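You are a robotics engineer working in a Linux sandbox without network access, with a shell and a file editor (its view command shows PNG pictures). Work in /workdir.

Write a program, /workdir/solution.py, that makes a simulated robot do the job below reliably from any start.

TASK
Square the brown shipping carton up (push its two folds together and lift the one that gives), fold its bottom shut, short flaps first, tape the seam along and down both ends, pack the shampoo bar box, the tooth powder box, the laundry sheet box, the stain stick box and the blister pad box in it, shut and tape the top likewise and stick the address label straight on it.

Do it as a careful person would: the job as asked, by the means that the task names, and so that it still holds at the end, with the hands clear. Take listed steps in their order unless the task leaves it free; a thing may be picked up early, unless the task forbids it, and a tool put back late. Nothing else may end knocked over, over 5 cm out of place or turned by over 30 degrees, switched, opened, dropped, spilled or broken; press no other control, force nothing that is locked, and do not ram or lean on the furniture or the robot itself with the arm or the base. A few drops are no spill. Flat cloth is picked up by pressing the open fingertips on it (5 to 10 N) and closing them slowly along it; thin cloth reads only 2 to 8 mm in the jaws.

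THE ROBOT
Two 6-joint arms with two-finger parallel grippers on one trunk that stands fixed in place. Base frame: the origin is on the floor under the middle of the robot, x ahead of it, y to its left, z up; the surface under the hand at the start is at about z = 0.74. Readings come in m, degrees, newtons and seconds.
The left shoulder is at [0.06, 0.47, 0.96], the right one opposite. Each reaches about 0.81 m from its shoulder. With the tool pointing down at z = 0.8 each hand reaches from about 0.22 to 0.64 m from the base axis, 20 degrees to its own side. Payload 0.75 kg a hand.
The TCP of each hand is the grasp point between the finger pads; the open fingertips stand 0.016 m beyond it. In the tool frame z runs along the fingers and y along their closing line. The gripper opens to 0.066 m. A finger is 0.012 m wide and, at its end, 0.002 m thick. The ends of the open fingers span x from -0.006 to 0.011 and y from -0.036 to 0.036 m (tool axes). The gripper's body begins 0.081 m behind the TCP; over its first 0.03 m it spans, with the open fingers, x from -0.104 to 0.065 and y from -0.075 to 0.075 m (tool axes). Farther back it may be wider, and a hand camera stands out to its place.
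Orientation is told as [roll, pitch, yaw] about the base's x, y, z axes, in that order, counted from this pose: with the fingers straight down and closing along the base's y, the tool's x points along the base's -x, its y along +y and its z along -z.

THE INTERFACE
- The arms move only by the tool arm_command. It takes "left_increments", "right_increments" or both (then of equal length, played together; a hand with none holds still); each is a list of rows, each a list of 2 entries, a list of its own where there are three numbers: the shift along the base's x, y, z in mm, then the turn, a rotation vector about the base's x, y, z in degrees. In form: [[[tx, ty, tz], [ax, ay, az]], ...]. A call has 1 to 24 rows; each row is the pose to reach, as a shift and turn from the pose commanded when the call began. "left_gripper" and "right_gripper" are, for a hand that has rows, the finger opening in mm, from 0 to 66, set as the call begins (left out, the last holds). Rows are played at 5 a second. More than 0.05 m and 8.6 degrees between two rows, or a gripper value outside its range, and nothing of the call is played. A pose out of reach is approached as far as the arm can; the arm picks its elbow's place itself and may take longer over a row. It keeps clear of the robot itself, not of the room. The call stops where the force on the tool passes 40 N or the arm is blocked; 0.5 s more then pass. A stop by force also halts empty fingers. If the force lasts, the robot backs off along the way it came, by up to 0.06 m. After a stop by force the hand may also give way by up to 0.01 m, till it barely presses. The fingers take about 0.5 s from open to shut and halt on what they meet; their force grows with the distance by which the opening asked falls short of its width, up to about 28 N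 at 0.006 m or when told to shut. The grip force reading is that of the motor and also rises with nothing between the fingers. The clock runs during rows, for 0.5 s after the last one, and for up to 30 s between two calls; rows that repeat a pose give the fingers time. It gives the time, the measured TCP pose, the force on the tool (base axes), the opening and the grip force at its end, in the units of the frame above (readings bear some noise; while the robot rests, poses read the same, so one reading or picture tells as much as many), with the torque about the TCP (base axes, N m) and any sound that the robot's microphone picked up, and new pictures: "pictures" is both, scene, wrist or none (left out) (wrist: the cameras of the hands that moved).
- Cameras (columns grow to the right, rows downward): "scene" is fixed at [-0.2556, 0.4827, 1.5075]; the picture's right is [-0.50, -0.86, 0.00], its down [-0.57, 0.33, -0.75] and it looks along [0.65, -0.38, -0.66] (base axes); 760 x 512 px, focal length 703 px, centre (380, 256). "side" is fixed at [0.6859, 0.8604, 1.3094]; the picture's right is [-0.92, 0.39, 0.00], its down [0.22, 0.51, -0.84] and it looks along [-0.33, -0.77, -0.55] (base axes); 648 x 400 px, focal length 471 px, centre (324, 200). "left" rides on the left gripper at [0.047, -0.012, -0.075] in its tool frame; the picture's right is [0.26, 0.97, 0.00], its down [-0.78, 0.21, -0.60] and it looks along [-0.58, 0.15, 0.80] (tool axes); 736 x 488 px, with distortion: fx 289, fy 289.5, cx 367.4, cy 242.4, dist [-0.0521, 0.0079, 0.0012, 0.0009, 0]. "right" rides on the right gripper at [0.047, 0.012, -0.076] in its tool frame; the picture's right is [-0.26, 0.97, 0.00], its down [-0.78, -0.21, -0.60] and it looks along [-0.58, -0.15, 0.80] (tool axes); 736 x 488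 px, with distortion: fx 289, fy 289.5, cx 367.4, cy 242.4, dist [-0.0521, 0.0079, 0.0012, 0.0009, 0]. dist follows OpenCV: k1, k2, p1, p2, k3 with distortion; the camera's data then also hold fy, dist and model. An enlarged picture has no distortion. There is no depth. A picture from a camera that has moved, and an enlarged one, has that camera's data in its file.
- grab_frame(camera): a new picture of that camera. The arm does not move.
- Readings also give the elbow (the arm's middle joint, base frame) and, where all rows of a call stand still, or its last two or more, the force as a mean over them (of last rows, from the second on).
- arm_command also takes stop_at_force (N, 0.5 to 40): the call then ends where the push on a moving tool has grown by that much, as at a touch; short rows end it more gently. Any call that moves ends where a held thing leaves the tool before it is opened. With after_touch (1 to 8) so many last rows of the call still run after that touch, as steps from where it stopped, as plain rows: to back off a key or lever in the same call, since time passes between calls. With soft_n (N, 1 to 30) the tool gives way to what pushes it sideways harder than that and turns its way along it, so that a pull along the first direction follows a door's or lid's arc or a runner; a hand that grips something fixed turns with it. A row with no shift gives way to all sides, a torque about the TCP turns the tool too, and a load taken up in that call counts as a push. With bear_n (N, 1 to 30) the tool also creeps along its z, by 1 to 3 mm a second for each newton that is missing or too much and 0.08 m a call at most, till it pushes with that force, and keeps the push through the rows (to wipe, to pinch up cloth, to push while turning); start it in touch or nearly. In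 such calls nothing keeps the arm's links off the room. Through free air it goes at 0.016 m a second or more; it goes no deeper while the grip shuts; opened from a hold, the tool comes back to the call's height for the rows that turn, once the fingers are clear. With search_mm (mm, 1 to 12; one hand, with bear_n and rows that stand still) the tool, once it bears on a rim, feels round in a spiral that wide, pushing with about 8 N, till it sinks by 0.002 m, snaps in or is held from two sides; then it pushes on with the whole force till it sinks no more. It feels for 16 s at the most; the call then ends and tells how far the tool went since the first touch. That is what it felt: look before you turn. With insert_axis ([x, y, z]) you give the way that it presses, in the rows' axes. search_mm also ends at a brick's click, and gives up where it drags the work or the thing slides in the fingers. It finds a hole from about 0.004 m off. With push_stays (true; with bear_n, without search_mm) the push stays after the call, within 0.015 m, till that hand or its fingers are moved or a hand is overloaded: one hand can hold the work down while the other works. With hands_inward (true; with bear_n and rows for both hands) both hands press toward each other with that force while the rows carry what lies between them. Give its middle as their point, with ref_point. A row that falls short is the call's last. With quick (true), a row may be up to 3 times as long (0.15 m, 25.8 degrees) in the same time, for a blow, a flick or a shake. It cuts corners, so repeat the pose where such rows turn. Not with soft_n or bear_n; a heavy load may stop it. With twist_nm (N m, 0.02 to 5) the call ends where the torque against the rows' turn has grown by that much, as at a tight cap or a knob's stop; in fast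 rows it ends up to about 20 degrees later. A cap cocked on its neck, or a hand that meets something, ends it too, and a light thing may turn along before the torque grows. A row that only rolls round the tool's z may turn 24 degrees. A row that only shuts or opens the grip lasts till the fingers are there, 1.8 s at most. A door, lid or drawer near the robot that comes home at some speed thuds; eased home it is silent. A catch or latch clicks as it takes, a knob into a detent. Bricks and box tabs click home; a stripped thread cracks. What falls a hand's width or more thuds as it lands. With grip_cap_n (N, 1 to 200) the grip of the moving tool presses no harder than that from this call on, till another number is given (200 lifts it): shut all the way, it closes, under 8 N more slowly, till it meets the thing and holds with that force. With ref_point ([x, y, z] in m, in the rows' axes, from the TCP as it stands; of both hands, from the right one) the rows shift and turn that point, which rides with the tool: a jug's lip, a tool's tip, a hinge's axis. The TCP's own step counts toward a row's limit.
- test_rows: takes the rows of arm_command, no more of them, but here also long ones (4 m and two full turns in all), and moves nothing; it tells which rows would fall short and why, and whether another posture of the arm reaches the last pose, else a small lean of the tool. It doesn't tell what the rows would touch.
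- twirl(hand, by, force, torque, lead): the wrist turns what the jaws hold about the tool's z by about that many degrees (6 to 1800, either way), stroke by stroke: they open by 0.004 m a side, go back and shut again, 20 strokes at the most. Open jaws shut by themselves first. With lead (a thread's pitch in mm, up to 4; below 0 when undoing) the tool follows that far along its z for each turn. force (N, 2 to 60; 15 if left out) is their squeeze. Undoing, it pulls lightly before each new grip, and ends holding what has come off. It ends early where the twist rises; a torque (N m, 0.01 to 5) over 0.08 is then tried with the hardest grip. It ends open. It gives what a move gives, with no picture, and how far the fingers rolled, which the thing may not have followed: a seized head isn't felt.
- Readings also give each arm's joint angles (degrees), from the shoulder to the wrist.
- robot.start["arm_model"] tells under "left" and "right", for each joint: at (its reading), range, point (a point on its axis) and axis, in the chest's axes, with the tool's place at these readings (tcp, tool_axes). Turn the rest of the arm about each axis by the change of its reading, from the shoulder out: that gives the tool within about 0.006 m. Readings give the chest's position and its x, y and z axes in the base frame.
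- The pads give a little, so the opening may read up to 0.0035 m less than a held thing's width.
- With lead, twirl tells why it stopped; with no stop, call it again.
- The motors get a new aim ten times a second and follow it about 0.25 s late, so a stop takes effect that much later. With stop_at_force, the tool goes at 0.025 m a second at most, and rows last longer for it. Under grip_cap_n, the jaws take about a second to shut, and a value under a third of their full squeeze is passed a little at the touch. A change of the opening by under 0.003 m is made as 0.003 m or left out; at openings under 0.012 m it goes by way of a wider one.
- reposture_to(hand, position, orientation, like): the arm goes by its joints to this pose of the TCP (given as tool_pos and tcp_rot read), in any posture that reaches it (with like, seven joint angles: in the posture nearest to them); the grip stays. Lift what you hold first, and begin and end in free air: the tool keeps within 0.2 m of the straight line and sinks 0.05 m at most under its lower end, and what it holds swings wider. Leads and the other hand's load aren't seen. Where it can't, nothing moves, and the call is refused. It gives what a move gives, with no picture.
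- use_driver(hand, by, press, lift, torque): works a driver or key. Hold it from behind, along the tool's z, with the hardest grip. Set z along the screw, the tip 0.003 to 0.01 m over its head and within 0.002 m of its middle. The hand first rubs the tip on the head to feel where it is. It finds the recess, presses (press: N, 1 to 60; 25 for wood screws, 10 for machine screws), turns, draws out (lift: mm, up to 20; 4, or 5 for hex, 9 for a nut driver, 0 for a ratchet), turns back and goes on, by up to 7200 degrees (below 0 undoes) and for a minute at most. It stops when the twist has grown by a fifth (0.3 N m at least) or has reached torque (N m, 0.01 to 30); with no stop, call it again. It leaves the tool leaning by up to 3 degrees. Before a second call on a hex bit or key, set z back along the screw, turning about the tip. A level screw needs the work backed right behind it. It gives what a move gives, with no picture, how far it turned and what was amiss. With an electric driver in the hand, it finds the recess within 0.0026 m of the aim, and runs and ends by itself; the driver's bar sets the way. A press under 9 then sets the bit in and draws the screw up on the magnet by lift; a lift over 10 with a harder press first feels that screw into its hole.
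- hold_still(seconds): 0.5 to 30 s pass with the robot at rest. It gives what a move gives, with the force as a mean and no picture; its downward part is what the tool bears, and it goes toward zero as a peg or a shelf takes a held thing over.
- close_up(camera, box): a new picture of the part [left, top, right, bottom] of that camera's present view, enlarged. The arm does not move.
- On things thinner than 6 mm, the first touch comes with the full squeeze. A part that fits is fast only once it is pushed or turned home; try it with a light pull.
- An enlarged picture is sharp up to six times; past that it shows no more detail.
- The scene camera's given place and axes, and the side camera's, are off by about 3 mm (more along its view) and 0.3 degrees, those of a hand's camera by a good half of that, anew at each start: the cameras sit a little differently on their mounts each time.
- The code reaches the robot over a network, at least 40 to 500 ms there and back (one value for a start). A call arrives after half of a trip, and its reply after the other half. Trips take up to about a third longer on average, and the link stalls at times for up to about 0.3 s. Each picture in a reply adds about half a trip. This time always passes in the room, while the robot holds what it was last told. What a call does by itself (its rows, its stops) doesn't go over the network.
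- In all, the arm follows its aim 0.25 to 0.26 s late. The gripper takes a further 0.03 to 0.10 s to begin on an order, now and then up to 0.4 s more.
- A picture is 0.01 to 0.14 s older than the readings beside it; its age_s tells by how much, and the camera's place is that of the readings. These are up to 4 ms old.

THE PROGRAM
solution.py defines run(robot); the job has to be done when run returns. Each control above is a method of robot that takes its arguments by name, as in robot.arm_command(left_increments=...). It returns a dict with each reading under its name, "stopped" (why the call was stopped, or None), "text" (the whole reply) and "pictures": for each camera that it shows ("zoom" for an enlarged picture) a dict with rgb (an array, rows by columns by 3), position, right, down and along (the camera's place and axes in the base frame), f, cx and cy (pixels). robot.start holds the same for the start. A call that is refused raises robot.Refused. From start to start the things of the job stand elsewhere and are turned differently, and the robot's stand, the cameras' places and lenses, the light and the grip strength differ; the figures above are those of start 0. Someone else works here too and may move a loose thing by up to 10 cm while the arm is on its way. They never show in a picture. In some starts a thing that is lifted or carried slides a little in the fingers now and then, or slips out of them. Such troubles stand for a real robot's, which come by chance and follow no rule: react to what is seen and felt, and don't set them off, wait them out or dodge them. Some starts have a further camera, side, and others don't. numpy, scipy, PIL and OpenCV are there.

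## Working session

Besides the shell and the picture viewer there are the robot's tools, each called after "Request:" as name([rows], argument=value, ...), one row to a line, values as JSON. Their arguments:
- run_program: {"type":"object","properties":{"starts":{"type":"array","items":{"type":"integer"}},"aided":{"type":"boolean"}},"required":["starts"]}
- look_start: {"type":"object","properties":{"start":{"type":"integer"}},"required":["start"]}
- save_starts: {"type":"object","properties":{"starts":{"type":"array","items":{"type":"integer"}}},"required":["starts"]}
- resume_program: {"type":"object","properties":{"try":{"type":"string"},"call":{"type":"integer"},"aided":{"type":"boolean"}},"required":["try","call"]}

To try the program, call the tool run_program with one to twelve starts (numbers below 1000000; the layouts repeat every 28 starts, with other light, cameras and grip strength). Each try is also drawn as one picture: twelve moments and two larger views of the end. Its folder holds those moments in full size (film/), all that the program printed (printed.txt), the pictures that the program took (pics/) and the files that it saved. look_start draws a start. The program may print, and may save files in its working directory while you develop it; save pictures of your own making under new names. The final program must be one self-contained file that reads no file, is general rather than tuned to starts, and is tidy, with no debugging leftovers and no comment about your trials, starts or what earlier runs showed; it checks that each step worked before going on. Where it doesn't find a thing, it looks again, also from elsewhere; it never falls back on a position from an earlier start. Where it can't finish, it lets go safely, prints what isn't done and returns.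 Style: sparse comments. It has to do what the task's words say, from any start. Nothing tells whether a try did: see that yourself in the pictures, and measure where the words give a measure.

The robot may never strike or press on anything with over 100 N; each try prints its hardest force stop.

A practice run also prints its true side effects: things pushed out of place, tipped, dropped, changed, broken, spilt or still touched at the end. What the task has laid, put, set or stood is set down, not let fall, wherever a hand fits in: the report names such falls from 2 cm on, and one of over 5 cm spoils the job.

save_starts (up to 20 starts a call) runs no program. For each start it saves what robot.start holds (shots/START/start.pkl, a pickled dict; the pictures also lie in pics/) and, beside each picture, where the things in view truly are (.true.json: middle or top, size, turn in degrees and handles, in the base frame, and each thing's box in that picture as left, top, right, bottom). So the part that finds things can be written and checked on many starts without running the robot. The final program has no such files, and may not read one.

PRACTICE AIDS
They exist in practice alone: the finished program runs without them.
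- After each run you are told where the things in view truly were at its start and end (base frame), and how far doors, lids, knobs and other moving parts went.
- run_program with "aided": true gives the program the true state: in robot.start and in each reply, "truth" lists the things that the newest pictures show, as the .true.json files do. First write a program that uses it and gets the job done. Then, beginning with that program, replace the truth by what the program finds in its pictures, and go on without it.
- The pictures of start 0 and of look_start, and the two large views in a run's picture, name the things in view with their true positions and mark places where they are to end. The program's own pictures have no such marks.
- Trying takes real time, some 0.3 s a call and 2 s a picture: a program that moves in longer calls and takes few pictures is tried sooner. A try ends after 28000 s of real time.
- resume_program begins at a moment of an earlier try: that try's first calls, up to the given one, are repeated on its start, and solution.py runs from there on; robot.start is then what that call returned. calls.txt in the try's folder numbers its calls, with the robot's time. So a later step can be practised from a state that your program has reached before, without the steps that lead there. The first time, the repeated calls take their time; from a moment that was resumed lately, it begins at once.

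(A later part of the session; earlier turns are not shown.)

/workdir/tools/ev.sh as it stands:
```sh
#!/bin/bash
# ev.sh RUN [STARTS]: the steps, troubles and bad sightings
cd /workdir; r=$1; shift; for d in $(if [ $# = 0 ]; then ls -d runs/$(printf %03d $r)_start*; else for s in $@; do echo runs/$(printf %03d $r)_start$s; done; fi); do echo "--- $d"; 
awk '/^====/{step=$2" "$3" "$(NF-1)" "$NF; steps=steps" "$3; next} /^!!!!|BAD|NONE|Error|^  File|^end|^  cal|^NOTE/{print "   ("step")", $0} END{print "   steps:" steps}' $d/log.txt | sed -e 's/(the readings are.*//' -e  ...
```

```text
truly, at the start (base frame, m): shampoo bar box middle [0.352, 0.503, 0.757], turned -129.0 degrees; brown shipping carton inside top [0.332, -0.007, 0.828], turned 10.0 degrees; tooth powder box middle [0.27, 0.274, 0.758], turned 21.0 degrees; laundry sheet box middle [0.388, 0.355, 0.755], turned -87.0 degrees; stain stick box middle [0.465, 0.292, 0.756], turned -97.0 degrees; blister pad box middle [0.508, 0.456, 0.753], turned 89.0 degrees; address label middle [0.439, -0.463, 0.815], turned -128.0 degrees; brown shipping carton left bottom flap middle [0.306, -0.058, 0.749], turned to 0.0 degrees (shut 90.0, open 0.0); brown shipping carton front bottom flap middle [0.341, -0.056, 0.742], turned to 0.0 degrees (shut 90.0, open 0.0); brown shipping carton left wall middle [0.29, 0.03, 0.749], turned to 2.0 degrees (shut 90.0, open 0.0); brown shipping carton back top flap middle [0.475, 0.16, 0.752], turned to 0.0 degrees (shut 90.0, open 0.0); brown shipping carton right top flap middle [0.51, 0.162, 0.745], turned to -0.0 degrees (shut 90.0, open 0.0); brown shipping carton left top flap middle [0.274, 0.119, 0.749], turned to 0.0 degrees (shut 90.0, open 0.0); brown shipping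 carton front top flap middle [0.307, 0.129, 0.742], turned to 0.0 degrees (shut 90.0, open 0.0); brown shipping carton back bottom flap middle [0.508, -0.025, 0.752], turned to 0.0 degrees (shut 90.0, open 0.0); brown shipping carton back wall middle [0.491, 0.067, 0.752], turned to 178.0 degrees (shut 90.0, open 0.0)
truly, at the end (base frame, m): brown shipping carton middle [0.47, 0.023, 0.792], turned -89.0 degrees; shampoo bar box middle [0.346, 0.086, 0.764], turned -88.0 degrees; brown shipping carton inside top [0.383, 0.021, 0.748], turned -89.0 degrees; tooth powder box middle [0.421, 0.086, 0.765], turned -92.0 degrees; laundry sheet box middle [0.375, 0.018, 0.795], turned -67.0 degrees; stain stick box middle [0.421, -0.033, 0.763], turned -89.0 degrees; blister pad box middle [0.348, -0.046, 0.76], turned 92.0 degrees; address label middle [0.342, 0.025, 0.845], turned 2.0 degrees; brown shipping carton right top flap middle [0.385, -0.056, 0.839], turned to 90.0 degrees (shut 90.0, open 0.0); red tape gun middle [0.426, -0.299, 0.769], turned 1.0 degrees; brown shipping carton left top flap middle [0.381, 0.101, 0.839], turned to 90.0 degrees (shut 90.0, open 0.0); brown shipping carton right wall middle [0.385, -0.099, 0.792], turned to 90.8 degrees (shut 90.0, open 0.0); brown shipping carton left wall middle [0.381, 0.145, 0.792], turned to 90.8 degrees (shut 90.0, open 0.0); brown shipping carton back top flap middle [0.339, 0.023, 0.843], turned to 90.2 degrees (shut 90.0, open 0.0); brown shipping carton left bottom flap middle [0.381, 0.101, 0.745], turned to 89.7 degrees (shut 90.0, open 0.0); brown shipping carton front top flap middle [0.427, 0.022, 0.843], turned to 90.2 degrees (shut 90.0, open 0.0)
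truly, parts that move: brown shipping carton left bottom flap turns from 90 (shut) to 0 (open) degrees: 0 at the start, 0 to 103.7 on the way, 89.7 at the end; brown shipping carton front bottom flap turns from 90 (shut) to 0 (open) degrees: 0 at the start, -3.3 to 90.3 on the way, 90 at the end; brown shipping carton left wall turns from 90 (shut) to 0 (open) degrees: 2 at the start, 2 to 135 on the way, 90.8 at the end; brown shipping carton back top flap turns from 90 (shut) to 0 (open) degrees: 0 at the start, -0.6 to 90.3 on the way, 90.2 at the end; brown shipping carton right top flap turns from 90 (shut) to 0 (open) degrees: -0 at the start, -0 to 105.3 on the way, 90 at the end; brown shipping carton left top flap turns from 90 (shut) to 0 (open) degrees: 0 at the start, 0 to 107.6 on the way, 90 at the end; brown shipping carton front top flap turns from 90 (shut) to 0 (open) degrees: 0 at the start, -0.3 to 90.3 on the way, 90.2 at the end; brown shipping carton back bottom flap turns from 90 (shut) to 0 (open) degrees: 0 at the start, -8.6 to 90.3 on the way, 90 at the end

start 207493: the program ran to its end; ended at 1371 s after 714 calls; force stops 0; side effects: none; picture: runs/075_start207493/film.png
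truly, at the start (base frame, m): brown shipping carton middle [0.395, -0.134, 0.742], turned -59.0 degrees; shampoo bar box middle [0.316, 0.051, 0.757], turned 86.0 degrees; brown shipping carton inside top [0.357, -0.157, 0.828], turned -59.0 degrees; tooth powder box middle [0.428, 0.084, 0.758], turned 149.0 degrees; laundry sheet box middle [0.46, 0.381, 0.755], turned 138.0 degrees; stain stick box middle [0.525, 0.169, 0.756], turned -19.0 degrees; blister pad box middle [0.658, -0.157, 0.753], turned -106.0 degrees; address label middle [0.679, -0.551, 0.815], turned -89.0 degrees; brown shipping carton front bottom flap middle [0.315, -0.183, 0.742], turned to 0.0 degrees (shut 90.0, open 0.0); brown shipping carton left bottom flap middle [0.3, -0.151, 0.749], turned to 0.0 degrees (shut 90.0, open 0.0); brown shipping carton left wall middle [0.376, -0.104, 0.749], turned to 2.0 degrees (shut 90.0, open 0.0); brown shipping carton back bottom flap middle [0.403, -0.328, 0.752], turned to 0.0 degrees (shut 90.0, open 0.0); brown shipping carton back wall middle [0.483, -0.279, 0.752], turned to 178.0 degrees (shut 90.0, open 0.0); brown shipping carton front top flap middle [0.475, -0.085, 0.742], turned to 0.0 degrees (shut 90.0, open 0.0); brown shipping carton left top flap middle [0.453, -0.057, 0.749], turned to 0.0 degrees (shut 90.0, open 0.0); brown shipping carton back top flap middle [0.563, -0.23, 0.752], turned to 0.0 degrees (shut 90.0, open 0.0)
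truly, at the end (base frame, m): brown shipping carton middle [0.466, 0.022, 0.792], turned -88.0 degrees; shampoo bar box middle [0.34, 0.086, 0.764], turned 88.0 degrees; tooth powder box middle [0.42, 0.084, 0.765], turned 91.0 degrees; laundry sheet box middle [0.373, 0.022, 0.795], turned 114.0 degrees; stain stick box middle [0.419, -0.031, 0.763], turned 91.0 degrees; blister pad box middle [0.345, -0.038, 0.76], turned -87.0 degrees; address label middle [0.338, 0.024, 0.845], turned 2.0 degrees; brown shipping carton right top flap middle [0.383, -0.057, 0.839], turned to 89.9 degrees (shut 90.0, open 0.0); brown shipping carton right wall middle [0.383, -0.1, 0.792], turned to 91.6 degrees (shut 90.0, open 0.0); brown shipping carton left top flap middle [0.375, 0.1, 0.839], turned to 89.9 degrees (shut 90.0, open 0.0); brown shipping carton left wall middle [0.375, 0.143, 0.792], turned to 91.6 degrees (shut 90.0, open 0.0); brown shipping carton back top flap middle [0.335, 0.022, 0.843], turned to 90.2 degrees (shut 90.0, open 0.0); brown shipping carton front top flap middle [0.423, 0.021, 0.843], turned to 90.2 degrees (shut 90.0, open 0.0); brown shipping carton left bottom flap middle [0.375, 0.1, 0.745], turned to 89.7 degrees (shut 90.0, open 0.0); brown shipping carton back wall middle [0.292, 0.021, 0.792], turned to 88.4 degrees (shut 90.0, open 0.0); brown shipping carton back bottom flap middle [0.335, 0.022, 0.742], turned to 90.0 degrees (shut 90.0, open 0.0)
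truly, parts that move: brown shipping carton front bottom flap turns from 90 (shut) to 0 (open) degrees: 0 at the start, -3.4 to 90.3 on the way, 90 at the end; brown shipping carton left bottom flap turns from 90 (shut) to 0 (open) degrees: 0 at the start, 0 to 107.2 on the way, 89.7 at the end; brown shipping carton left wall turns from 90 (shut) to 0 (open) degrees: 2 at the start, 2 to 135 on the way, 91.6 at the end; brown shipping carton back bottom flap turns from 90 (shut) to 0 (open) degrees: 0 at the start, -9.8 to 90.3 on the way, 90 at the end; brown shipping carton back wall turns from 90 (shut) to 0 (open) degrees: 178 at the start, 45 to 178 on the way, 88.4 at the end; brown shipping carton front top flap turns from 90 (shut) to 0 (open) degrees: 0 at the start, -0.8 to 90.3 on the way, 90.2 at the end; brown shipping carton left top flap turns from 90 (shut) to 0 (open) degrees: 0 at the start, 0 to 103.6 on the way, 89.9 at the end; brown shipping carton back top flap turns from 90 (shut) to 0 (open) degrees: 0 at the start, -1.5 to 90.3 on the way, 90.2 at the end

start 556407: the program ran to its end; ended at 1257 s after 701 calls; force stops 0; side effects: none; picture: runs/075_start556407/film.png
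truly, at the start (base frame, m): brown shipping carton middle [0.498, 0.195, 0.742], turned -87.0 degrees; shampoo bar box middle [0.444, 0.383, 0.757], turned -67.0 degrees; brown shipping carton inside top [0.453, 0.193, 0.828], turned -87.0 degrees; tooth powder box middle [0.46, 0.587, 0.758], turned -41.0 degrees; laundry sheet box middle [0.705, 0.459, 0.755], turned 101.0 degrees; stain stick box middle [0.706, 0.176, 0.756], turned -135.0 degrees; blister pad box middle [0.592, 0.396, 0.753], turned -60.0 degrees; address label middle [0.536, -0.395, 0.815], turned -77.0 degrees; brown shipping carton back bottom flap middle [0.412, 0.021, 0.752], turned to 0.0 degrees (shut 90.0, open 0.0); brown shipping carton right bottom flap middle [0.418, -0.014, 0.745], turned to -0.0 degrees (shut 90.0, open 0.0); brown shipping carton back wall middle [0.506, 0.025, 0.752], turned to 178.0 degrees (shut 90.0, open 0.0); brown shipping carton front bottom flap middle [0.404, 0.19, 0.742], turned to 0.0 degrees (shut 90.0, open 0.0); brown shipping carton right wall middle [0.508, -0.01, 0.745], turned to 2.0 degrees (shut 90.0, open 0.0); brown shipping carton left bottom flap middle [0.406, 0.226, 0.749], turned to 0.0 degrees (shut 90.0, open 0.0); brown shipping carton left wall middle [0.496, 0.23, 0.749], turned to 2.0 degrees (shut 90.0, open 0.0); brown shipping carton back top flap middle [0.6, 0.03, 0.752], turned to 0.0 degrees (shut 90.0, open 0.0)
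truly, at the end (base frame, m): brown shipping carton middle [0.498, 0.027, 0.792], turned -92.0 degrees; shampoo bar box middle [0.378, 0.1, 0.764], turned -93.0 degrees; brown shipping carton inside top [0.411, 0.031, 0.748], turned -92.0 degrees; tooth powder box middle [0.454, 0.094, 0.765], turned -93.0 degrees; laundry sheet box middle [0.401, 0.036, 0.795], turned -70.0 degrees; stain stick box middle [0.445, -0.021, 0.763], turned -93.0 degrees; blister pad box middle [0.37, -0.029, 0.76], turned -94.0 degrees; address label middle [0.373, 0.039, 0.845], turned -2.0 degrees; brown shipping carton right top flap middle [0.41, -0.046, 0.839], turned to 90.0 degrees (shut 90.0, open 0.0); brown shipping carton right wall middle [0.407, -0.089, 0.792], turned to 91.3 degrees (shut 90.0, open 0.0); brown shipping carton left top flap middle [0.413, 0.111, 0.839], turned to 90.0 degrees (shut 90.0, open 0.0); brown shipping carton left wall middle [0.416, 0.154, 0.792], turned to 91.3 degrees (shut 90.0, open 0.0); brown shipping carton back top flap middle [0.368, 0.036, 0.843], turned to 90.2 degrees (shut 90.0, open 0.0); brown shipping carton right bottom flap middle [0.41, -0.046, 0.745], turned to 89.7 degrees (shut 90.0, open 0.0); brown shipping carton front top flap middle [0.455, 0.029, 0.843], turned to 90.2 degrees (shut 90.0, open 0.0); brown shipping carton left bottom flap middle [0.413, 0.111, 0.745], turned to 89.7 degrees (shut 90.0, open 0.0)
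truly, parts that move: brown shipping carton back bottom flap turns from 90 (shut) to 0 (open) degrees: 0 at the start, -10.9 to 90.3 on the way, 90 at the end; brown shipping carton right bottom flap turns from 90 (shut) to 0 (open) degrees: -0 at the start, -0.9 to 106.9 on the way, 89.7 at the end; brown shipping carton back wall turns from 90 (shut) to 0 (open) degrees: 178 at the start, 45 to 178 on the way, 88.7 at the end; brown shipping carton front bottom flap turns from 90 (shut) to 0 (open) degrees: 0 at the start, -4.2 to 90.3 on the way, 90 at the end; brown shipping carton right wall turns from 90 (shut) to 0 (open) degrees: 2 at the start, 2 to 135 on the way, 91.3 at the end; brown shipping carton left bottom flap turns from 90 (shut) to 0 (open) degrees: 0 at the start, 0 to 104.7 on the way, 89.7 at the end; brown shipping carton left wall turns from 90 (shut) to 0 (open) degrees: 2 at the start, 2 to 135 on the way, 91.3 at the end; brown shipping carton back top flap turns from 90 (shut) to 0 (open) degrees: 0 at the start, -1.1 to 90.3 on the way, 90.2 at the end

start 143913: the program ran to its end; ended at 1051 s after 662 calls; force stops 0; side effects: none; picture: runs/075_start143913/film.png
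truly, at the start (base frame, m): brown shipping carton middle [0.43, 0.182, 0.742], turned -86.0 degrees; shampoo bar box middle [0.391, 0.421, 0.757], turned -93.0 degrees; brown shipping carton inside top [0.386, 0.179, 0.828], turned -86.0 degrees; tooth powder box middle [0.41, 0.576, 0.758], turned -131.0 degrees; laundry sheet box middle [0.574, 0.414, 0.755], turned -89.0 degrees; stain stick box middle [0.69, 0.47, 0.756], turned -165.0 degrees; blister pad box middle [0.695, 0.265, 0.753], turned 68.0 degrees; address label middle [0.635, -0.369, 0.815], turned -74.0 degrees; brown shipping carton back bottom flap middle [0.349, 0.006, 0.752], turned to 0.0 degrees (shut 90.0, open 0.0); brown shipping carton back wall middle [0.442, 0.013, 0.752], turned to 178.0 degrees (shut 90.0, open 0.0); brown shipping carton front bottom flap middle [0.337, 0.175, 0.742], turned to 0.0 degrees (shut 90.0, open 0.0); brown shipping carton left bottom flap middle [0.338, 0.211, 0.749], turned to 0.0 degrees (shut 90.0, open 0.0); brown shipping carton left wall middle [0.428, 0.217, 0.749], turned to 2.0 degrees (shut 90.0, open 0.0); brown shipping carton back top flap middle [0.536, 0.019, 0.752], turned to 0.0 degrees (shut 90.0, open 0.0); brown shipping carton front top flap middle [0.524, 0.189, 0.742], turned to 0.0 degrees (shut 90.0, open 0.0); brown shipping carton left top flap middle [0.518, 0.223, 0.749], turned to 0.0 degrees (shut 90.0, open 0.0)
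truly, at the end (base frame, m): brown shipping carton middle [0.466, 0.026, 0.792], turned -91.0 degrees; shampoo bar box middle [0.345, 0.09, 0.764], turned -91.0 degrees; brown shipping carton inside top [0.379, 0.028, 0.748], turned -91.0 degrees; tooth powder box middle [0.422, 0.096, 0.765], turned -93.0 degrees; laundry sheet box middle [0.375, 0.026, 0.795], turned -68.0 degrees; stain stick box middle [0.418, -0.028, 0.763], turned 90.0 degrees; blister pad box middle [0.344, -0.037, 0.76], turned -92.0 degrees; address label middle [0.339, 0.038, 0.845], turned -1.0 degrees; brown shipping carton right top flap middle [0.379, -0.048, 0.839], turned to 90.0 degrees (shut 90.0, open 0.0); brown shipping carton right wall middle [0.376, -0.091, 0.792], turned to 91.9 degrees (shut 90.0, open 0.0); brown shipping carton left top flap middle [0.379, 0.109, 0.839], turned to 90.0 degrees (shut 90.0, open 0.0); brown shipping carton left wall middle [0.382, 0.152, 0.792], turned to 91.9 degrees (shut 90.0, open 0.0); brown shipping carton back top flap middle [0.335, 0.034, 0.843], turned to 90.2 degrees (shut 90.0, open 0.0); brown shipping carton front top flap middle [0.422, 0.027, 0.843], turned to 90.2 degrees (shut 90.0, open 0.0); red tape gun middle [0.524, -0.178, 0.769], turned 5.0 degrees; brown shipping carton left bottom flap middle [0.379, 0.109, 0.745], turned to 89.7 degrees (shut 90.0, open 0.0)
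truly, parts that move: brown shipping carton back bottom flap turns from 90 (shut) to 0 (open) degrees: 0 at the start, -10.1 to 90.3 on the way, 90 at the end; brown shipping carton back wall turns from 90 (shut) to 0 (open) degrees: 178 at the start, 45 to 178 on the way, 88.1 at the end; brown shipping carton front bottom flap turns from 90 (shut) to 0 (open) degrees: 0 at the start, -5 to 90.3 on the way, 90 at the end; brown shipping carton left bottom flap turns from 90 (shut) to 0 (open) degrees: 0 at the start, 0 to 104.9 on the way, 89.7 at the end; brown shipping carton left wall turns from 90 (shut) to 0 (open) degrees: 2 at the start, 2 to 135 on the way, 91.9 at the end; brown shipping carton back top flap turns from 90 (shut) to 0 (open) degrees: 0 at the start, -0.6 to 90.3 on the way, 90.2 at the end; brown shipping carton front top flap turns from 90 (shut) to 0 (open) degrees: 0 at the start, -0.5 to 90.3 on the way, 90.2 at the end; brown shipping carton left top flap turns from 90 (shut) to 0 (open) degrees: 0 at the start, 0 to 104.7 on the way, 90 at the end

start 926056: the program ran to its end; ended at 1150 s after 713 calls; force stops 0; side effects: none; picture: runs/075_start926056/film.png
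truly, at the start (base frame, m): brown shipping carton middle [0.463, 0.098, 0.742], turned -92.0 degrees; shampoo bar box middle [0.571, 0.346, 0.757], turned -37.0 degrees; brown shipping carton inside top [0.418, 0.1, 0.828], turned -92.0 degrees; tooth powder box middle [0.416, 0.4, 0.758], turned -170.0 degrees; laundry sheet box middle [0.71, 0.352, 0.755], turned 110.0 degrees; stain stick box middle [0.655, 0.18, 0.756], turned 49.0 degrees; blister pad box middle [0.606, 0.454, 0.753], turned -45.0 degrees; address label middle [0.613, -0.43, 0.815], turned -90.0 degrees; brown shipping carton back bottom flap middle [0.362, -0.068, 0.752], turned to 0.0 degrees (shut 90.0, open 0.0); brown shipping carton left bottom flap middle [0.375, 0.137, 0.749], turned to 0.0 degrees (shut 90.0, open 0.0); brown shipping carton left wall middle [0.464, 0.133, 0.749], turned to 2.0 degrees (shut 90.0, open 0.0); brown shipping carton back wall middle [0.456, -0.072, 0.752], turned to 178.0 degrees (shut 90.0, open 0.0); brown shipping carton front bottom flap middle [0.369, 0.102, 0.742], turned to 0.0 degrees (shut 90.0, open 0.0); brown shipping carton left top flap middle [0.554, 0.13, 0.749], turned to 0.0 degrees (shut 90.0, open 0.0); brown shipping carton front top flap middle [0.557, 0.094, 0.742], turned to 0.0 degrees (shut 90.0, open 0.0); brown shipping carton back top flap middle [0.55, -0.075, 0.752], turned to 0.0 degrees (shut 90.0, open 0.0)
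truly, at the end (base frame, m): brown shipping carton middle [0.462, 0.028, 0.792], turned -90.0 degrees; shampoo bar box middle [0.345, 0.075, 0.764], turned -91.0 degrees; brown shipping carton inside top [0.375, 0.029, 0.748], turned -90.0 degrees; tooth powder box middle [0.422, 0.092, 0.765], turned -91.0 degrees; laundry sheet box middle [0.367, 0.052, 0.795], turned -70.0 degrees; stain stick box middle [0.418, -0.031, 0.763], turned 91.0 degrees; blister pad box middle [0.345, -0.037, 0.76], turned -91.0 degrees; address label middle [0.334, 0.029, 0.845], turned 1.0 degrees; brown shipping carton right top flap middle [0.375, -0.049, 0.839], turned to 90.0 degrees (shut 90.0, open 0.0); brown shipping carton right wall middle [0.374, -0.092, 0.792], turned to 90.6 degrees (shut 90.0, open 0.0); brown shipping carton left top flap middle [0.375, 0.109, 0.839], turned to 90.0 degrees (shut 90.0, open 0.0); brown shipping carton left wall middle [0.376, 0.152, 0.792], turned to 90.6 degrees (shut 90.0, open 0.0); brown shipping carton back top flap middle [0.331, 0.031, 0.843], turned to 90.2 degrees (shut 90.0, open 0.0); red tape gun middle [0.519, -0.294, 0.769], turned 10.0 degrees; brown shipping carton front top flap middle [0.419, 0.029, 0.843], turned to 90.2 degrees (shut 90.0, open 0.0); brown shipping carton left bottom flap middle [0.375, 0.109, 0.745], turned to 89.7 degrees (shut 90.0, open 0.0)
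truly, parts that move: brown shipping carton back bottom flap turns from 90 (shut) to 0 (open) degrees: 0 at the start, -10.5 to 90.3 on the way, 90 at the end; brown shipping carton left bottom flap turns from 90 (shut) to 0 (open) degrees: 0 at the start, 0 to 104.8 on the way, 89.7 at the end; brown shipping carton left wall turns from 90 (shut) to 0 (open) degrees: 2 at the start, 2 to 135 on the way, 90.6 at the end; brown shipping carton back wall turns from 90 (shut) to 0 (open) degrees: 178 at the start, 45 to 178 on the way, 89.4 at the end; brown shipping carton front bottom flap turns from 90 (shut) to 0 (open) degrees: 0 at the start, -3.4 to 90.3 on the way, 90 at the end; brown shipping carton left top flap turns from 90 (shut) to 0 (open) degrees: 0 at the start, 0 to 106.9 on the way, 90 at the end; brown shipping carton front top flap turns from 90 (shut) to 0 (open) degrees: 0 at the start, -1.3 to 90.3 on the way, 90.2 at the end; brown shipping carton back top flap turns from 90 (shut) to 0 (open) degrees: 0 at the start, -0.7 to 90.3 on the way, 90.2 at the end

start 419644: the program ran to its end; ended at 1066 s after 650 calls; force stops 0; side effects: none; picture: runs/075_start419644/film.png
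truly, at the start (base frame, m): brown shipping carton middle [0.444, 0.15, 0.742], turned -113.0 degrees; shampoo bar box middle [0.274, 0.347, 0.757], turned -158.0 degrees; brown shipping carton inside top [0.403, 0.167, 0.828], turned -113.0 degrees; tooth powder box middle [0.365, 0.501, 0.758], turned 77.0 degrees; laundry sheet box middle [0.465, 0.393, 0.755], turned -105.0 degrees; stain stick box middle [0.631, 0.135, 0.756], turned -147.0 degrees; blister pad box middle [0.568, 0.437, 0.753], turned -170.0 degrees; address label middle [0.471, -0.408, 0.815], turned -109.0 degrees; brown shipping carton left bottom flap middle [0.375, 0.217, 0.749], turned to 0.0 degrees (shut 90.0, open 0.0); label feeder middle [0.495, -0.417, 0.777], turned -109.0 degrees; brown shipping carton front bottom flap middle [0.357, 0.186, 0.742], turned to 0.0 degrees (shut 90.0, open 0.0); brown shipping carton left wall middle [0.458, 0.182, 0.749], turned to 2.0 degrees (shut 90.0, open 0.0); brown shipping carton left top flap middle [0.54, 0.147, 0.749], turned to 0.0 degrees (shut 90.0, open 0.0); brown shipping carton front top flap middle [0.53, 0.113, 0.742], turned to 0.0 degrees (shut 90.0, open 0.0); brown shipping carton back bottom flap middle [0.291, 0.03, 0.752], turned to 0.0 degrees (shut 90.0, open 0.0); red tape gun middle [0.471, -0.243, 0.769], turned -3.0 degrees
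truly, at the end (base frame, m): brown shipping carton middle [0.46, 0.025, 0.792], turned -89.0 degrees; shampoo bar box middle [0.34, 0.083, 0.764], turned 92.0 degrees; brown shipping carton inside top [0.373, 0.023, 0.748], turned -89.0 degrees; tooth powder box middle [0.415, 0.089, 0.765], turned 89.0 degrees; laundry sheet box middle [0.366, 0.024, 0.795], turned -66.0 degrees; stain stick box middle [0.411, -0.032, 0.763], turned -89.0 degrees; blister pad box middle [0.34, -0.039, 0.76], turned -87.0 degrees; address label middle [0.33, 0.025, 0.845], turned 2.0 degrees; brown shipping carton right top flap middle [0.375, -0.056, 0.839], turned to 89.9 degrees (shut 90.0, open 0.0); brown shipping carton right wall middle [0.376, -0.099, 0.792], turned to 90.0 degrees (shut 90.0, open 0.0); brown shipping carton left top flap middle [0.371, 0.101, 0.839], turned to 89.9 degrees (shut 90.0, open 0.0); brown shipping carton left wall middle [0.37, 0.144, 0.792], turned to 90.0 degrees (shut 90.0, open 0.0); red tape gun middle [0.473, -0.244, 0.769], turned -4.0 degrees; brown shipping carton back top flap middle [0.329, 0.022, 0.843], turned to 90.2 degrees (shut 90.0, open 0.0); brown shipping carton right bottom flap middle [0.375, -0.056, 0.745], turned to 89.7 degrees (shut 90.0, open 0.0); label feeder middle [0.495, -0.417, 0.777], turned -109.0 degrees
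truly, parts that move: brown shipping carton left bottom flap turns from 90 (shut) to 0 (open) degrees: 0 at the start, 0 to 105.2 on the way, 89.7 at the end; brown shipping carton front bottom flap turns from 90 (shut) to 0 (open) degrees: 0 at the start, -3.8 to 90.3 on the way, 90 at the end; brown shipping carton left wall turns from 90 (shut) to 0 (open) degrees: 2 at the start, 2 to 135 on the way, 90 at the end; brown shipping carton left top flap turns from 90 (shut) to 0 (open) degrees: 0 at the start, 0 to 106.3 on the way, 89.9 at the end; brown shipping carton front top flap turns from 90 (shut) to 0 (open) degrees: 0 at the start, -1.5 to 90.3 on the way, 90.2 at the end; brown shipping carton back bottom flap turns from 90 (shut) to 0 (open) degrees: 0 at the start, -8.5 to 90.3 on the way, 90 at the end; brown shipping carton back wall turns from 90 (shut) to 0 (open) degrees: 178 at the start, 45 to 178 on the way, 90 at the end; brown shipping carton right bottom flap turns from 90 (shut) to 0 (open) degrees: -0 at the start, -0 to 107.2 on the way, 89.7 at the end

start 784061: the program ran to its end; ended at 1310 s after 754 calls; force stops 0; side effects: none; picture: runs/075_start784061/film.png
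truly, at the start (base frame, m): brown shipping carton middle [0.361, 0.037, 0.742], turned -93.0 degrees; shampoo bar box middle [0.392, 0.432, 0.757], turned -22.0 degrees; brown shipping carton inside top [0.316, 0.04, 0.828], turned -93.0 degrees; tooth powder box middle [0.272, 0.453, 0.758], turned 14.0 degrees; laundry sheet box middle [0.365, 0.311, 0.755], turned 123.0 degrees; stain stick box middle [0.636, 0.083, 0.756], turned 31.0 degrees; blister pad box middle [0.552, 0.203, 0.753], turned -8.0 degrees; address label middle [0.627, -0.488, 0.815], turned -102.0 degrees; brown shipping carton back bottom flap middle [0.257, -0.127, 0.752], turned to 0.0 degrees (shut 90.0, open 0.0); brown shipping carton front bottom flap middle [0.267, 0.043, 0.742], turned to 0.0 degrees (shut 90.0, open 0.0); brown shipping carton left bottom flap middle [0.273, 0.078, 0.749], turned to 0.0 degrees (shut 90.0, open 0.0); brown shipping carton back wall middle [0.351, -0.132, 0.752], turned to 178.0 degrees (shut 90.0, open 0.0); brown shipping carton left wall middle [0.363, 0.072, 0.749], turned to 2.0 degrees (shut 90.0, open 0.0); brown shipping carton left top flap middle [0.452, 0.067, 0.749], turned to 0.0 degrees (shut 90.0, open 0.0); brown shipping carton back top flap middle [0.445, -0.138, 0.752], turned to 0.0 degrees (shut 90.0, open 0.0); brown shipping carton front top flap middle [0.454, 0.032, 0.742], turned to 0.0 degrees (shut 90.0, open 0.0)
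truly, at the end (base frame, m): brown shipping carton middle [0.465, 0.026, 0.792], turned -89.0 degrees; shampoo bar box middle [0.345, 0.069, 0.764], turned -90.0 degrees; brown shipping carton inside top [0.379, 0.024, 0.748], turned -89.0 degrees; tooth powder box middle [0.418, 0.093, 0.765], turned -93.0 degrees; laundry sheet box middle [0.378, 0.022, 0.795], turned 113.0 degrees; stain stick box middle [0.42, -0.03, 0.763], turned 90.0 degrees; blister pad box middle [0.348, -0.04, 0.76], turned -89.0 degrees; address label middle [0.339, 0.027, 0.845], turned 0.0 degrees; red tape gun middle [0.407, -0.329, 0.769], turned 10.0 degrees; brown shipping carton right top flap middle [0.38, -0.054, 0.839], turned to 89.9 degrees (shut 90.0, open 0.0); brown shipping carton right wall middle [0.38, -0.097, 0.792], turned to 90.0 degrees (shut 90.0, open 0.0); brown shipping carton left top flap middle [0.378, 0.103, 0.839], turned to 89.9 degrees (shut 90.0, open 0.0); brown shipping carton left wall middle [0.377, 0.146, 0.792], turned to 90.0 degrees (shut 90.0, open 0.0); brown shipping carton back top flap middle [0.335, 0.024, 0.843], turned to 90.2 degrees (shut 90.0, open 0.0); brown shipping carton left bottom flap middle [0.378, 0.103, 0.745], turned to 89.7 degrees (shut 90.0, open 0.0); brown shipping carton front top flap middle [0.422, 0.025, 0.843], turned to 90.2 degrees (shut 90.0, open 0.0)
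truly, parts that move: brown shipping carton back bottom flap turns from 90 (shut) to 0 (open) degrees: 0 at the start, -10.9 to 90.3 on the way, 90 at the end; brown shipping carton front bottom flap turns from 90 (shut) to 0 (open) degrees: 0 at the start, -8 to 90.3 on the way, 90 at the end; brown shipping carton left bottom flap turns from 90 (shut) to 0 (open) degrees: 0 at the start, 0 to 104.4 on the way, 89.7 at the end; brown shipping carton back wall turns from 90 (shut) to 0 (open) degrees: 178 at the start, 45 to 178 on the way, 90 at the end; brown shipping carton left wall turns from 90 (shut) to 0 (open) degrees: 2 at the start, 2 to 135 on the way, 90 at the end; brown shipping carton left top flap turns from 90 (shut) to 0 (open) degrees: 0 at the start, 0 to 105.9 on the way, 89.9 at the end; brown shipping carton back top flap turns from 90 (shut) to 0 (open) degrees: 0 at the start, 0 to 90.3 on the way, 90.2 at the end; brown shipping carton front top flap turns from 90 (shut) to 0 (open) degrees: 0 at the start, -1.1 to 90.3 on the way, 90.2 at the end
```

```bash
cd /workdir; W=150 tools/ev.sh 75 | sed -e 's/^ *steps:.*25$/   all steps/' | grep -v "packed\|see calib\|NOTE pull\|) end \|all steps" | cut -c1-150; python tools/strip.py 75 10,23 480916 95920 612805 348851 872655 207493 556407 143913 926056 419644 784061 2>&1 | tail -2; cp view/m.png view/tape75.png
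```

```text
--- runs/075_start143913
   ([299] 14 t=482 rt=1568) !!!! [308] pack the tooth powder box: the tooth powder box has been moved
   ([368] 16 t=587 rt=1847) !!!! [379] pack the stain stick box: the arms were stopped: stopped in row 3 (left hand): the held thing left the tool
--- runs/075_start207493
   ([25] 2 t=40 rt=114)   see find_box NONE
   ([25] 2 t=40 rt=114)   see find_box NONE
   ([25] 2 t=40 rt=114)   see find_box NONE
   ([25] 2 t=40 rt=114)   see find_box NONE
--- runs/075_start348851
   ([314] 14 t=527 rt=1703) !!!! [325] pack the tooth powder box: the arms were stopped: stopped in row 3 (left hand): the held thing left the tool
--- runs/075_start419644
   ([25] 2 t=33 rt=103)   see find_box NONE
   ([300] 13 t=494 rt=1598)   see find_box NONE
   ([300] 13 t=494 rt=1598)   see find_box NONE
--- runs/075_start480916
   ([43] 3 t=85 rt=224) !!!! [73] square the carton up: a finger missed the fold
--- runs/075_start556407
   ([367] 14 t=664 rt=2039)   see find_box NONE
--- runs/075_start612805
   ([355] 14 t=601 rt=1872)   see find_box NONE
   ([384] 15 t=646 rt=1993)   see find_box NONE
   ([411] 16 t=690 rt=2106)   see find_box NONE
--- runs/075_start731125
   ([25] 2 t=32 rt=93)   see find_box NONE
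   ([25] 2 t=32 rt=93)   see find_box NONE
   ([157] 8 t=259 rt=752) !!!! [166] tape the bottom's first half: the arms were stopped: stopped in row 11 (right hand): the held thing left the tool
   ([166] 8 t=278 rt=818)   see find_gun NONE
   ([166] 8 t=278 rt=818)   see find_gun NONE
   ([166] 8 t=278 rt=818) !!!! [196] recover: the tape gun has been moved
   ([196] 8 t=311 rt=938)   see find_gun NONE
   ([196] 8 t=311 rt=938)   see find_gun NONE
   ([196] 8 t=311 rt=938)   see find_gun NONE
   ([196] 8 t=311 rt=938)   see find_gun NONE
   ([196] 8 t=311 rt=938)   see find_gun NONE
   ([196] 8 t=311 rt=938) !!!! [230] recover: the tape gun is not to be seen where it should be
   ([230] 8 t=356 rt=1084)   see find_gun NONE
   ([230] 8 t=356 rt=1084)   see find_gun NONE
   ([230] 8 t=356 rt=1084)   see find_gun NONE
   ([230] 8 t=356 rt=1084) !!!! [251] recover: the tape gun is not to be seen where it should be
   ([251] 8 t=388 rt=1180)   see find_gun NONE
   ([251] 8 t=388 rt=1180)   see find_gun NONE
   ([251] 8 t=388 rt=1180)   see find_gun NONE
   ([251] 8 t=388 rt=1180) !!!! [271] recover: the tape gun is not to be seen where it should be
   steps: 0 1 2 3 4 5 6 7 8 8 8 8 8
--- runs/075_start784061
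   ([25] 2 t=35 rt=106)   see find_box NONE
   ([266] 10 t=490 rt=1448) NOTE tape ######.
   ([266] 10 t=490 rt=1448) !!!! [315] tape the bottom's second half: the tape has a gap
--- runs/075_start872655
   ([285] 13 t=498 rt=1637)   see find_box NONE
   ([313] 14 t=546 rt=1768)   see find_box NONE
   ([313] 14 t=546 rt=1768) !!!! [321] pack the tooth powder box: the tooth powder box is not where it was
   ([329] 14 t=572 rt=1835)   see find_box NONE
   ([356] 15 t=620 rt=1958) !!!! [364] pack the blister pad box: the blister pad box has been moved
   ([558] 23 t=988 rt=3175) NOTE tape ######.
   ([558] 23 t=988 rt=3175) !!!! [616] tape the top's second half: the tape has a gap
--- runs/075_start926056
   ([25] 2 t=32 rt=92)   see find_box NONE
   ([25] 2 t=32 rt=92)   see find_box NONE
   ([25] 2 t=32 rt=92)   see find_box NONE
   ([25] 2 t=32 rt=92)   see find_box NONE
   ([25] 2 t=32 rt=92)   see find_box NONE
   ([357] 13 t=586 rt=1821)   see find_box NONE
--- runs/075_start95920
   ([621] 24 t=1048 rt=3421)   see find_carton NONE
```

```bash
cd /workdir; awk '/^==== .* 8 tape/{p=1} p' runs/075_start731125/log.txt | sed -e 's/# .*||/||/; s/# .*//; s/ q=\[[^]]*\]//g; s/ r=\[[^]]*\]//g' | cut -c1-175 | head -60
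```

```text
==== [157] 8 tape the bottom's first half t=259 rt=752
[158] see_gun:7  | r [267 -320 989] d=[-0.3 -0.7 0.2] F=[5 1 2] w=65.8 
  see find_gun [368, -300, 769]/-2
[161] take_gun:7  | r [291 -315 860] d=[0.9 0.2 0.3] F=[1 1 4] w=59.9 
[162] take_gun:8  | r [290 -315 825] d=[0.0 0.2 0.0] F=[0 1 5] w=59.9 
  share take_gun 0.83
[164] take_gun:12  | r [290 -315 780] d=[0.1 0.1 0.4] F=[0 1 3] w=59.9 
[165] take_gun:13  | r [289 -315 780] d=[-0.8 0.6 -0.2] F=[0 2 4] w=21.6 
[166] take_gun:22 stopped in row 11 (right hand): the held thing left the tool; the commanded pose is now the measured one | r [287 -316 925] d=[-0.0 -0.0 -0.0] F=[0 0 0] w=0.
!!!! [166] tape the bottom's first half: the arms were stopped: stopped in row 11 (right hand): the held thing left the tool; the commanded pose is now the measured one
==== [166] 8 recover t=278 rt=818
[168] back_off:2  | l [358 84 943] d=[0.7 0.0 0.2] F=[-2 1 5] w=50.4 | r [287 -317 925] d=[0.1 -0.2 0.1] F=[-2 0 0] w=0.0 
[169] open_free_hands:3  | l [358 84 943] d=[0.7 -0.0 0.2] F=[-1 0 6] w=50.4 | r [287 -317 924] d=[0.3 -0.5 -1.4] F=[2 1 4] w=49.8 
[170] back_off:14  | l [355 105 1071] d=[-0.5 1.3 -3.8] F=[1 -1 -4] w=50.4 | r [275 -317 1061] d=[-1.7 -1.1 -3.0] F=[0 1 -6] w=49.8 
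[171] see_carton:2  | l [297 271 1087] d=[-2.1 -1.5 0.0] F=[6 0 2] w=66.1 | r [300 -288 1088] d=[0.9 -0.4 1.2] F=[0 1 2] w=65.8 
  see find_carton [359, 3, 877]/-82 corner 91 flaps [53, 82, 52, 83]
[175] see_gun:6  | r [228 -318 991] d=[2.0 0.4 1.4] F=[4 4 3] w=65.8 
[178] see_gun:7  | r [133 -372 991] d=[0.6 -0.1 1.5] F=[1 1 1] w=65.8 
  see find_gun NONE
[181] see_gun:7  | r [203 -401 1040] d=[0.5 0.8 0.5] F=[-3 -1 -5] w=65.8 
  see find_gun [302, -316, 769]/-8
[184] see_gun:6  | r [204 -334 991] d=[1.8 1.5 2.1] F=[0 0 3] w=65.8 
[187] see_gun:7  | r [134 -367 991] d=[2.2 1.1 2.2] F=[3 5 2] w=65.8 
  see find_gun NONE
[190] see_gun:7  | r [203 -396 1039] d=[1.1 1.5 0.3] F=[-4 -2 -5] w=65.8 
  see find_gun [303, -316, 769]/-7
[193] take_gun:7  | r [232 -326 862] d=[2.0 0.7 1.1] F=[2 2 3] w=59.6 
[194] take_gun:8  | r [231 -327 827] d=[1.3 -0.2 0.6] F=[1 0 4] w=59.9 
[195] take_gun:9  | r [231 -325 827] d=[1.1 1.1 0.7] F=[2 2 1] w=59.9 
  share take_gun 0.06
!!!! [196] recover: the tape gun has been moved
==== [196] 8 recover t=311 rt=938
[198] back_off:2  | l [295 271 1086] d=[-3.6 -1.1 -1.0] F=[1 -1 0] w=66.1 | r [230 -325 827] d=[0.8 1.1 0.6] F=[1 1 2] w=59.6 
[199] open_free_hands:3  | l [295 271 1087] d=[-3.4 -1.6 -0.1] F=[0 -1 2] w=50.1 | r [230 -325 826] d=[0.7 1.0 0.4] F=[2 1 1] w=49.8 
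[200] back_off:14  | l [297 271 1099] d=[-2.1 -1.7 -1.0] F=[2 -1 -4] w=50.1 | r [232 -327 981] d=[1.0 -0.5 0.8] F=[0 0 -6] w=49.8 
[201] see_carton:2  | l [297 281 1087] d=[-1.4 -2.2 -0.4] F=[-1 -2 3] w=66.1 | r [299 -277 1086] d=[0.4 -0.1 -0.7] F=[-4 0 -3] w=65.8 
  see find_carton [359, 3, 877]/-82 corner 90 flaps [53, 84, 52, 83]
[205] see_gun:6  | r [205 -336 991] d=[2.0 -0.3 1.9] F=[3 2 2] w=65.8 
[208] see_gun:7  | r [133 -359 990] d=[0.7 0.9 1.4] F=[2 5 2] w=65.8 
  see find_gun NONE
[211] see_gun:7  | r [202 -389 1039] d=[-0.2 0.5 0.1] F=[-4 -1 -5] w=65.8 
  see find_gun NONE
[215] see_gun:7  | r [83 -300 1090] d=[0.7 0.4 1.5] F=[1 2 -2] w=65.8 
  see find_gun [311, -322, 769]/8
[218] see_gun:6  | r [212 -341 990] d=[0.8 1.2 0.6] F=[0 4 3] w=65.8 
[222] see_gun:7  | r [149 -431 991] d=[1.4 1.0 1.4] F=[2 0 4] w=65.8 
  see find_gun NONE
[225] see_gun:7  | r [219 -462 1039] d=[0.5 0.2 -0.0] F=[-4 2 -4] w=65.8 
  see find_gun NONE
[228] see_gun:7  | r [99 -373 1090] d=[0.5 -0.5 1.3] F=[1 0 -5] w=65.8 
  see find_gun NONE
!!!! [230] recover: the tape gun is not to be seen where it should be
==== [230] 8 recover t=356 rt=1084
[232] back_off:2  | l [297 281 1084] d=[-1.8 -2.1 -2.8] F=[0 0 -1] w=66.1 | r [98 -373 1091] d=[0.2 -0.5 1.8] F=[1 0 -4] w=65.8 
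[233] open_free_hands:3  | l [297 281 1085] d=[-1.1 -2.1 -2.0] F=[2 0 1] w=50.1 | r [98 -373 1091] d=[0.3 -0.5 2.0] F=[0 0 -2] w=49.8 
[234] back_off:14  | l [297 281 1098] d=[-1.5 -1.4 -1.6] F=[0 -1 -5] w=50.1 | r [99 -373 1101] d=[0.6 -0.7 0.8] F=[0 -3 -7] w=49.8 
[235] see_carton:2  | l [298 282 1087] d=[-0.4 -1.3 0.1] F=[0 1 4] w=66.1 | r [297 -276 1089] d=[-1.3 0.5 1.6] F=[1 -1 4] w=65.8 
  see find_carton [358, 4, 877]/-81 corner 90 flaps [53, 82, 52, 84]
[239] see_gun:6  | r [212 -342 990] d=[1.0 0.8 1.4] F=[3 4 2] w=65.8 
[242] see_gun:7  | r [125 -358 990] d=[1.1 1.4 0.6] F=[1 3 4] w=65.8 
```

```bash
cd /workdir && ls && wc -l src/*.py && ls runs | tail -15
```

```text
__pycache__
build.sh
exp
old
pics
runs
shots
solution.py
src
start0
tools
view
   126 src/a_base.py
   191 src/b_arm.py
    93 src/c_cam.py
   122 src/d_robot.py
   145 src/e_fit.py
   174 src/f_things.py
    75 src/f_things2.py
    74 src/g_calib.py
   148 src/h_watch.py
   181 src/i_boxes.py
   208 src/j_square.py
    85 src/k_fold.py
   221 src/l_tape.py
    71 src/m_turn.py
   163 src/n_pack.py
   104 src/o_job.py
  2181 total
074_start701609
074_start73932
074_start89367
075_start143913
075_start207493
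075_start348851
075_start419644
075_start480916
075_start556407
075_start612805
075_start731125
075_start784061
075_start872655
075_start926056
075_start95920
```

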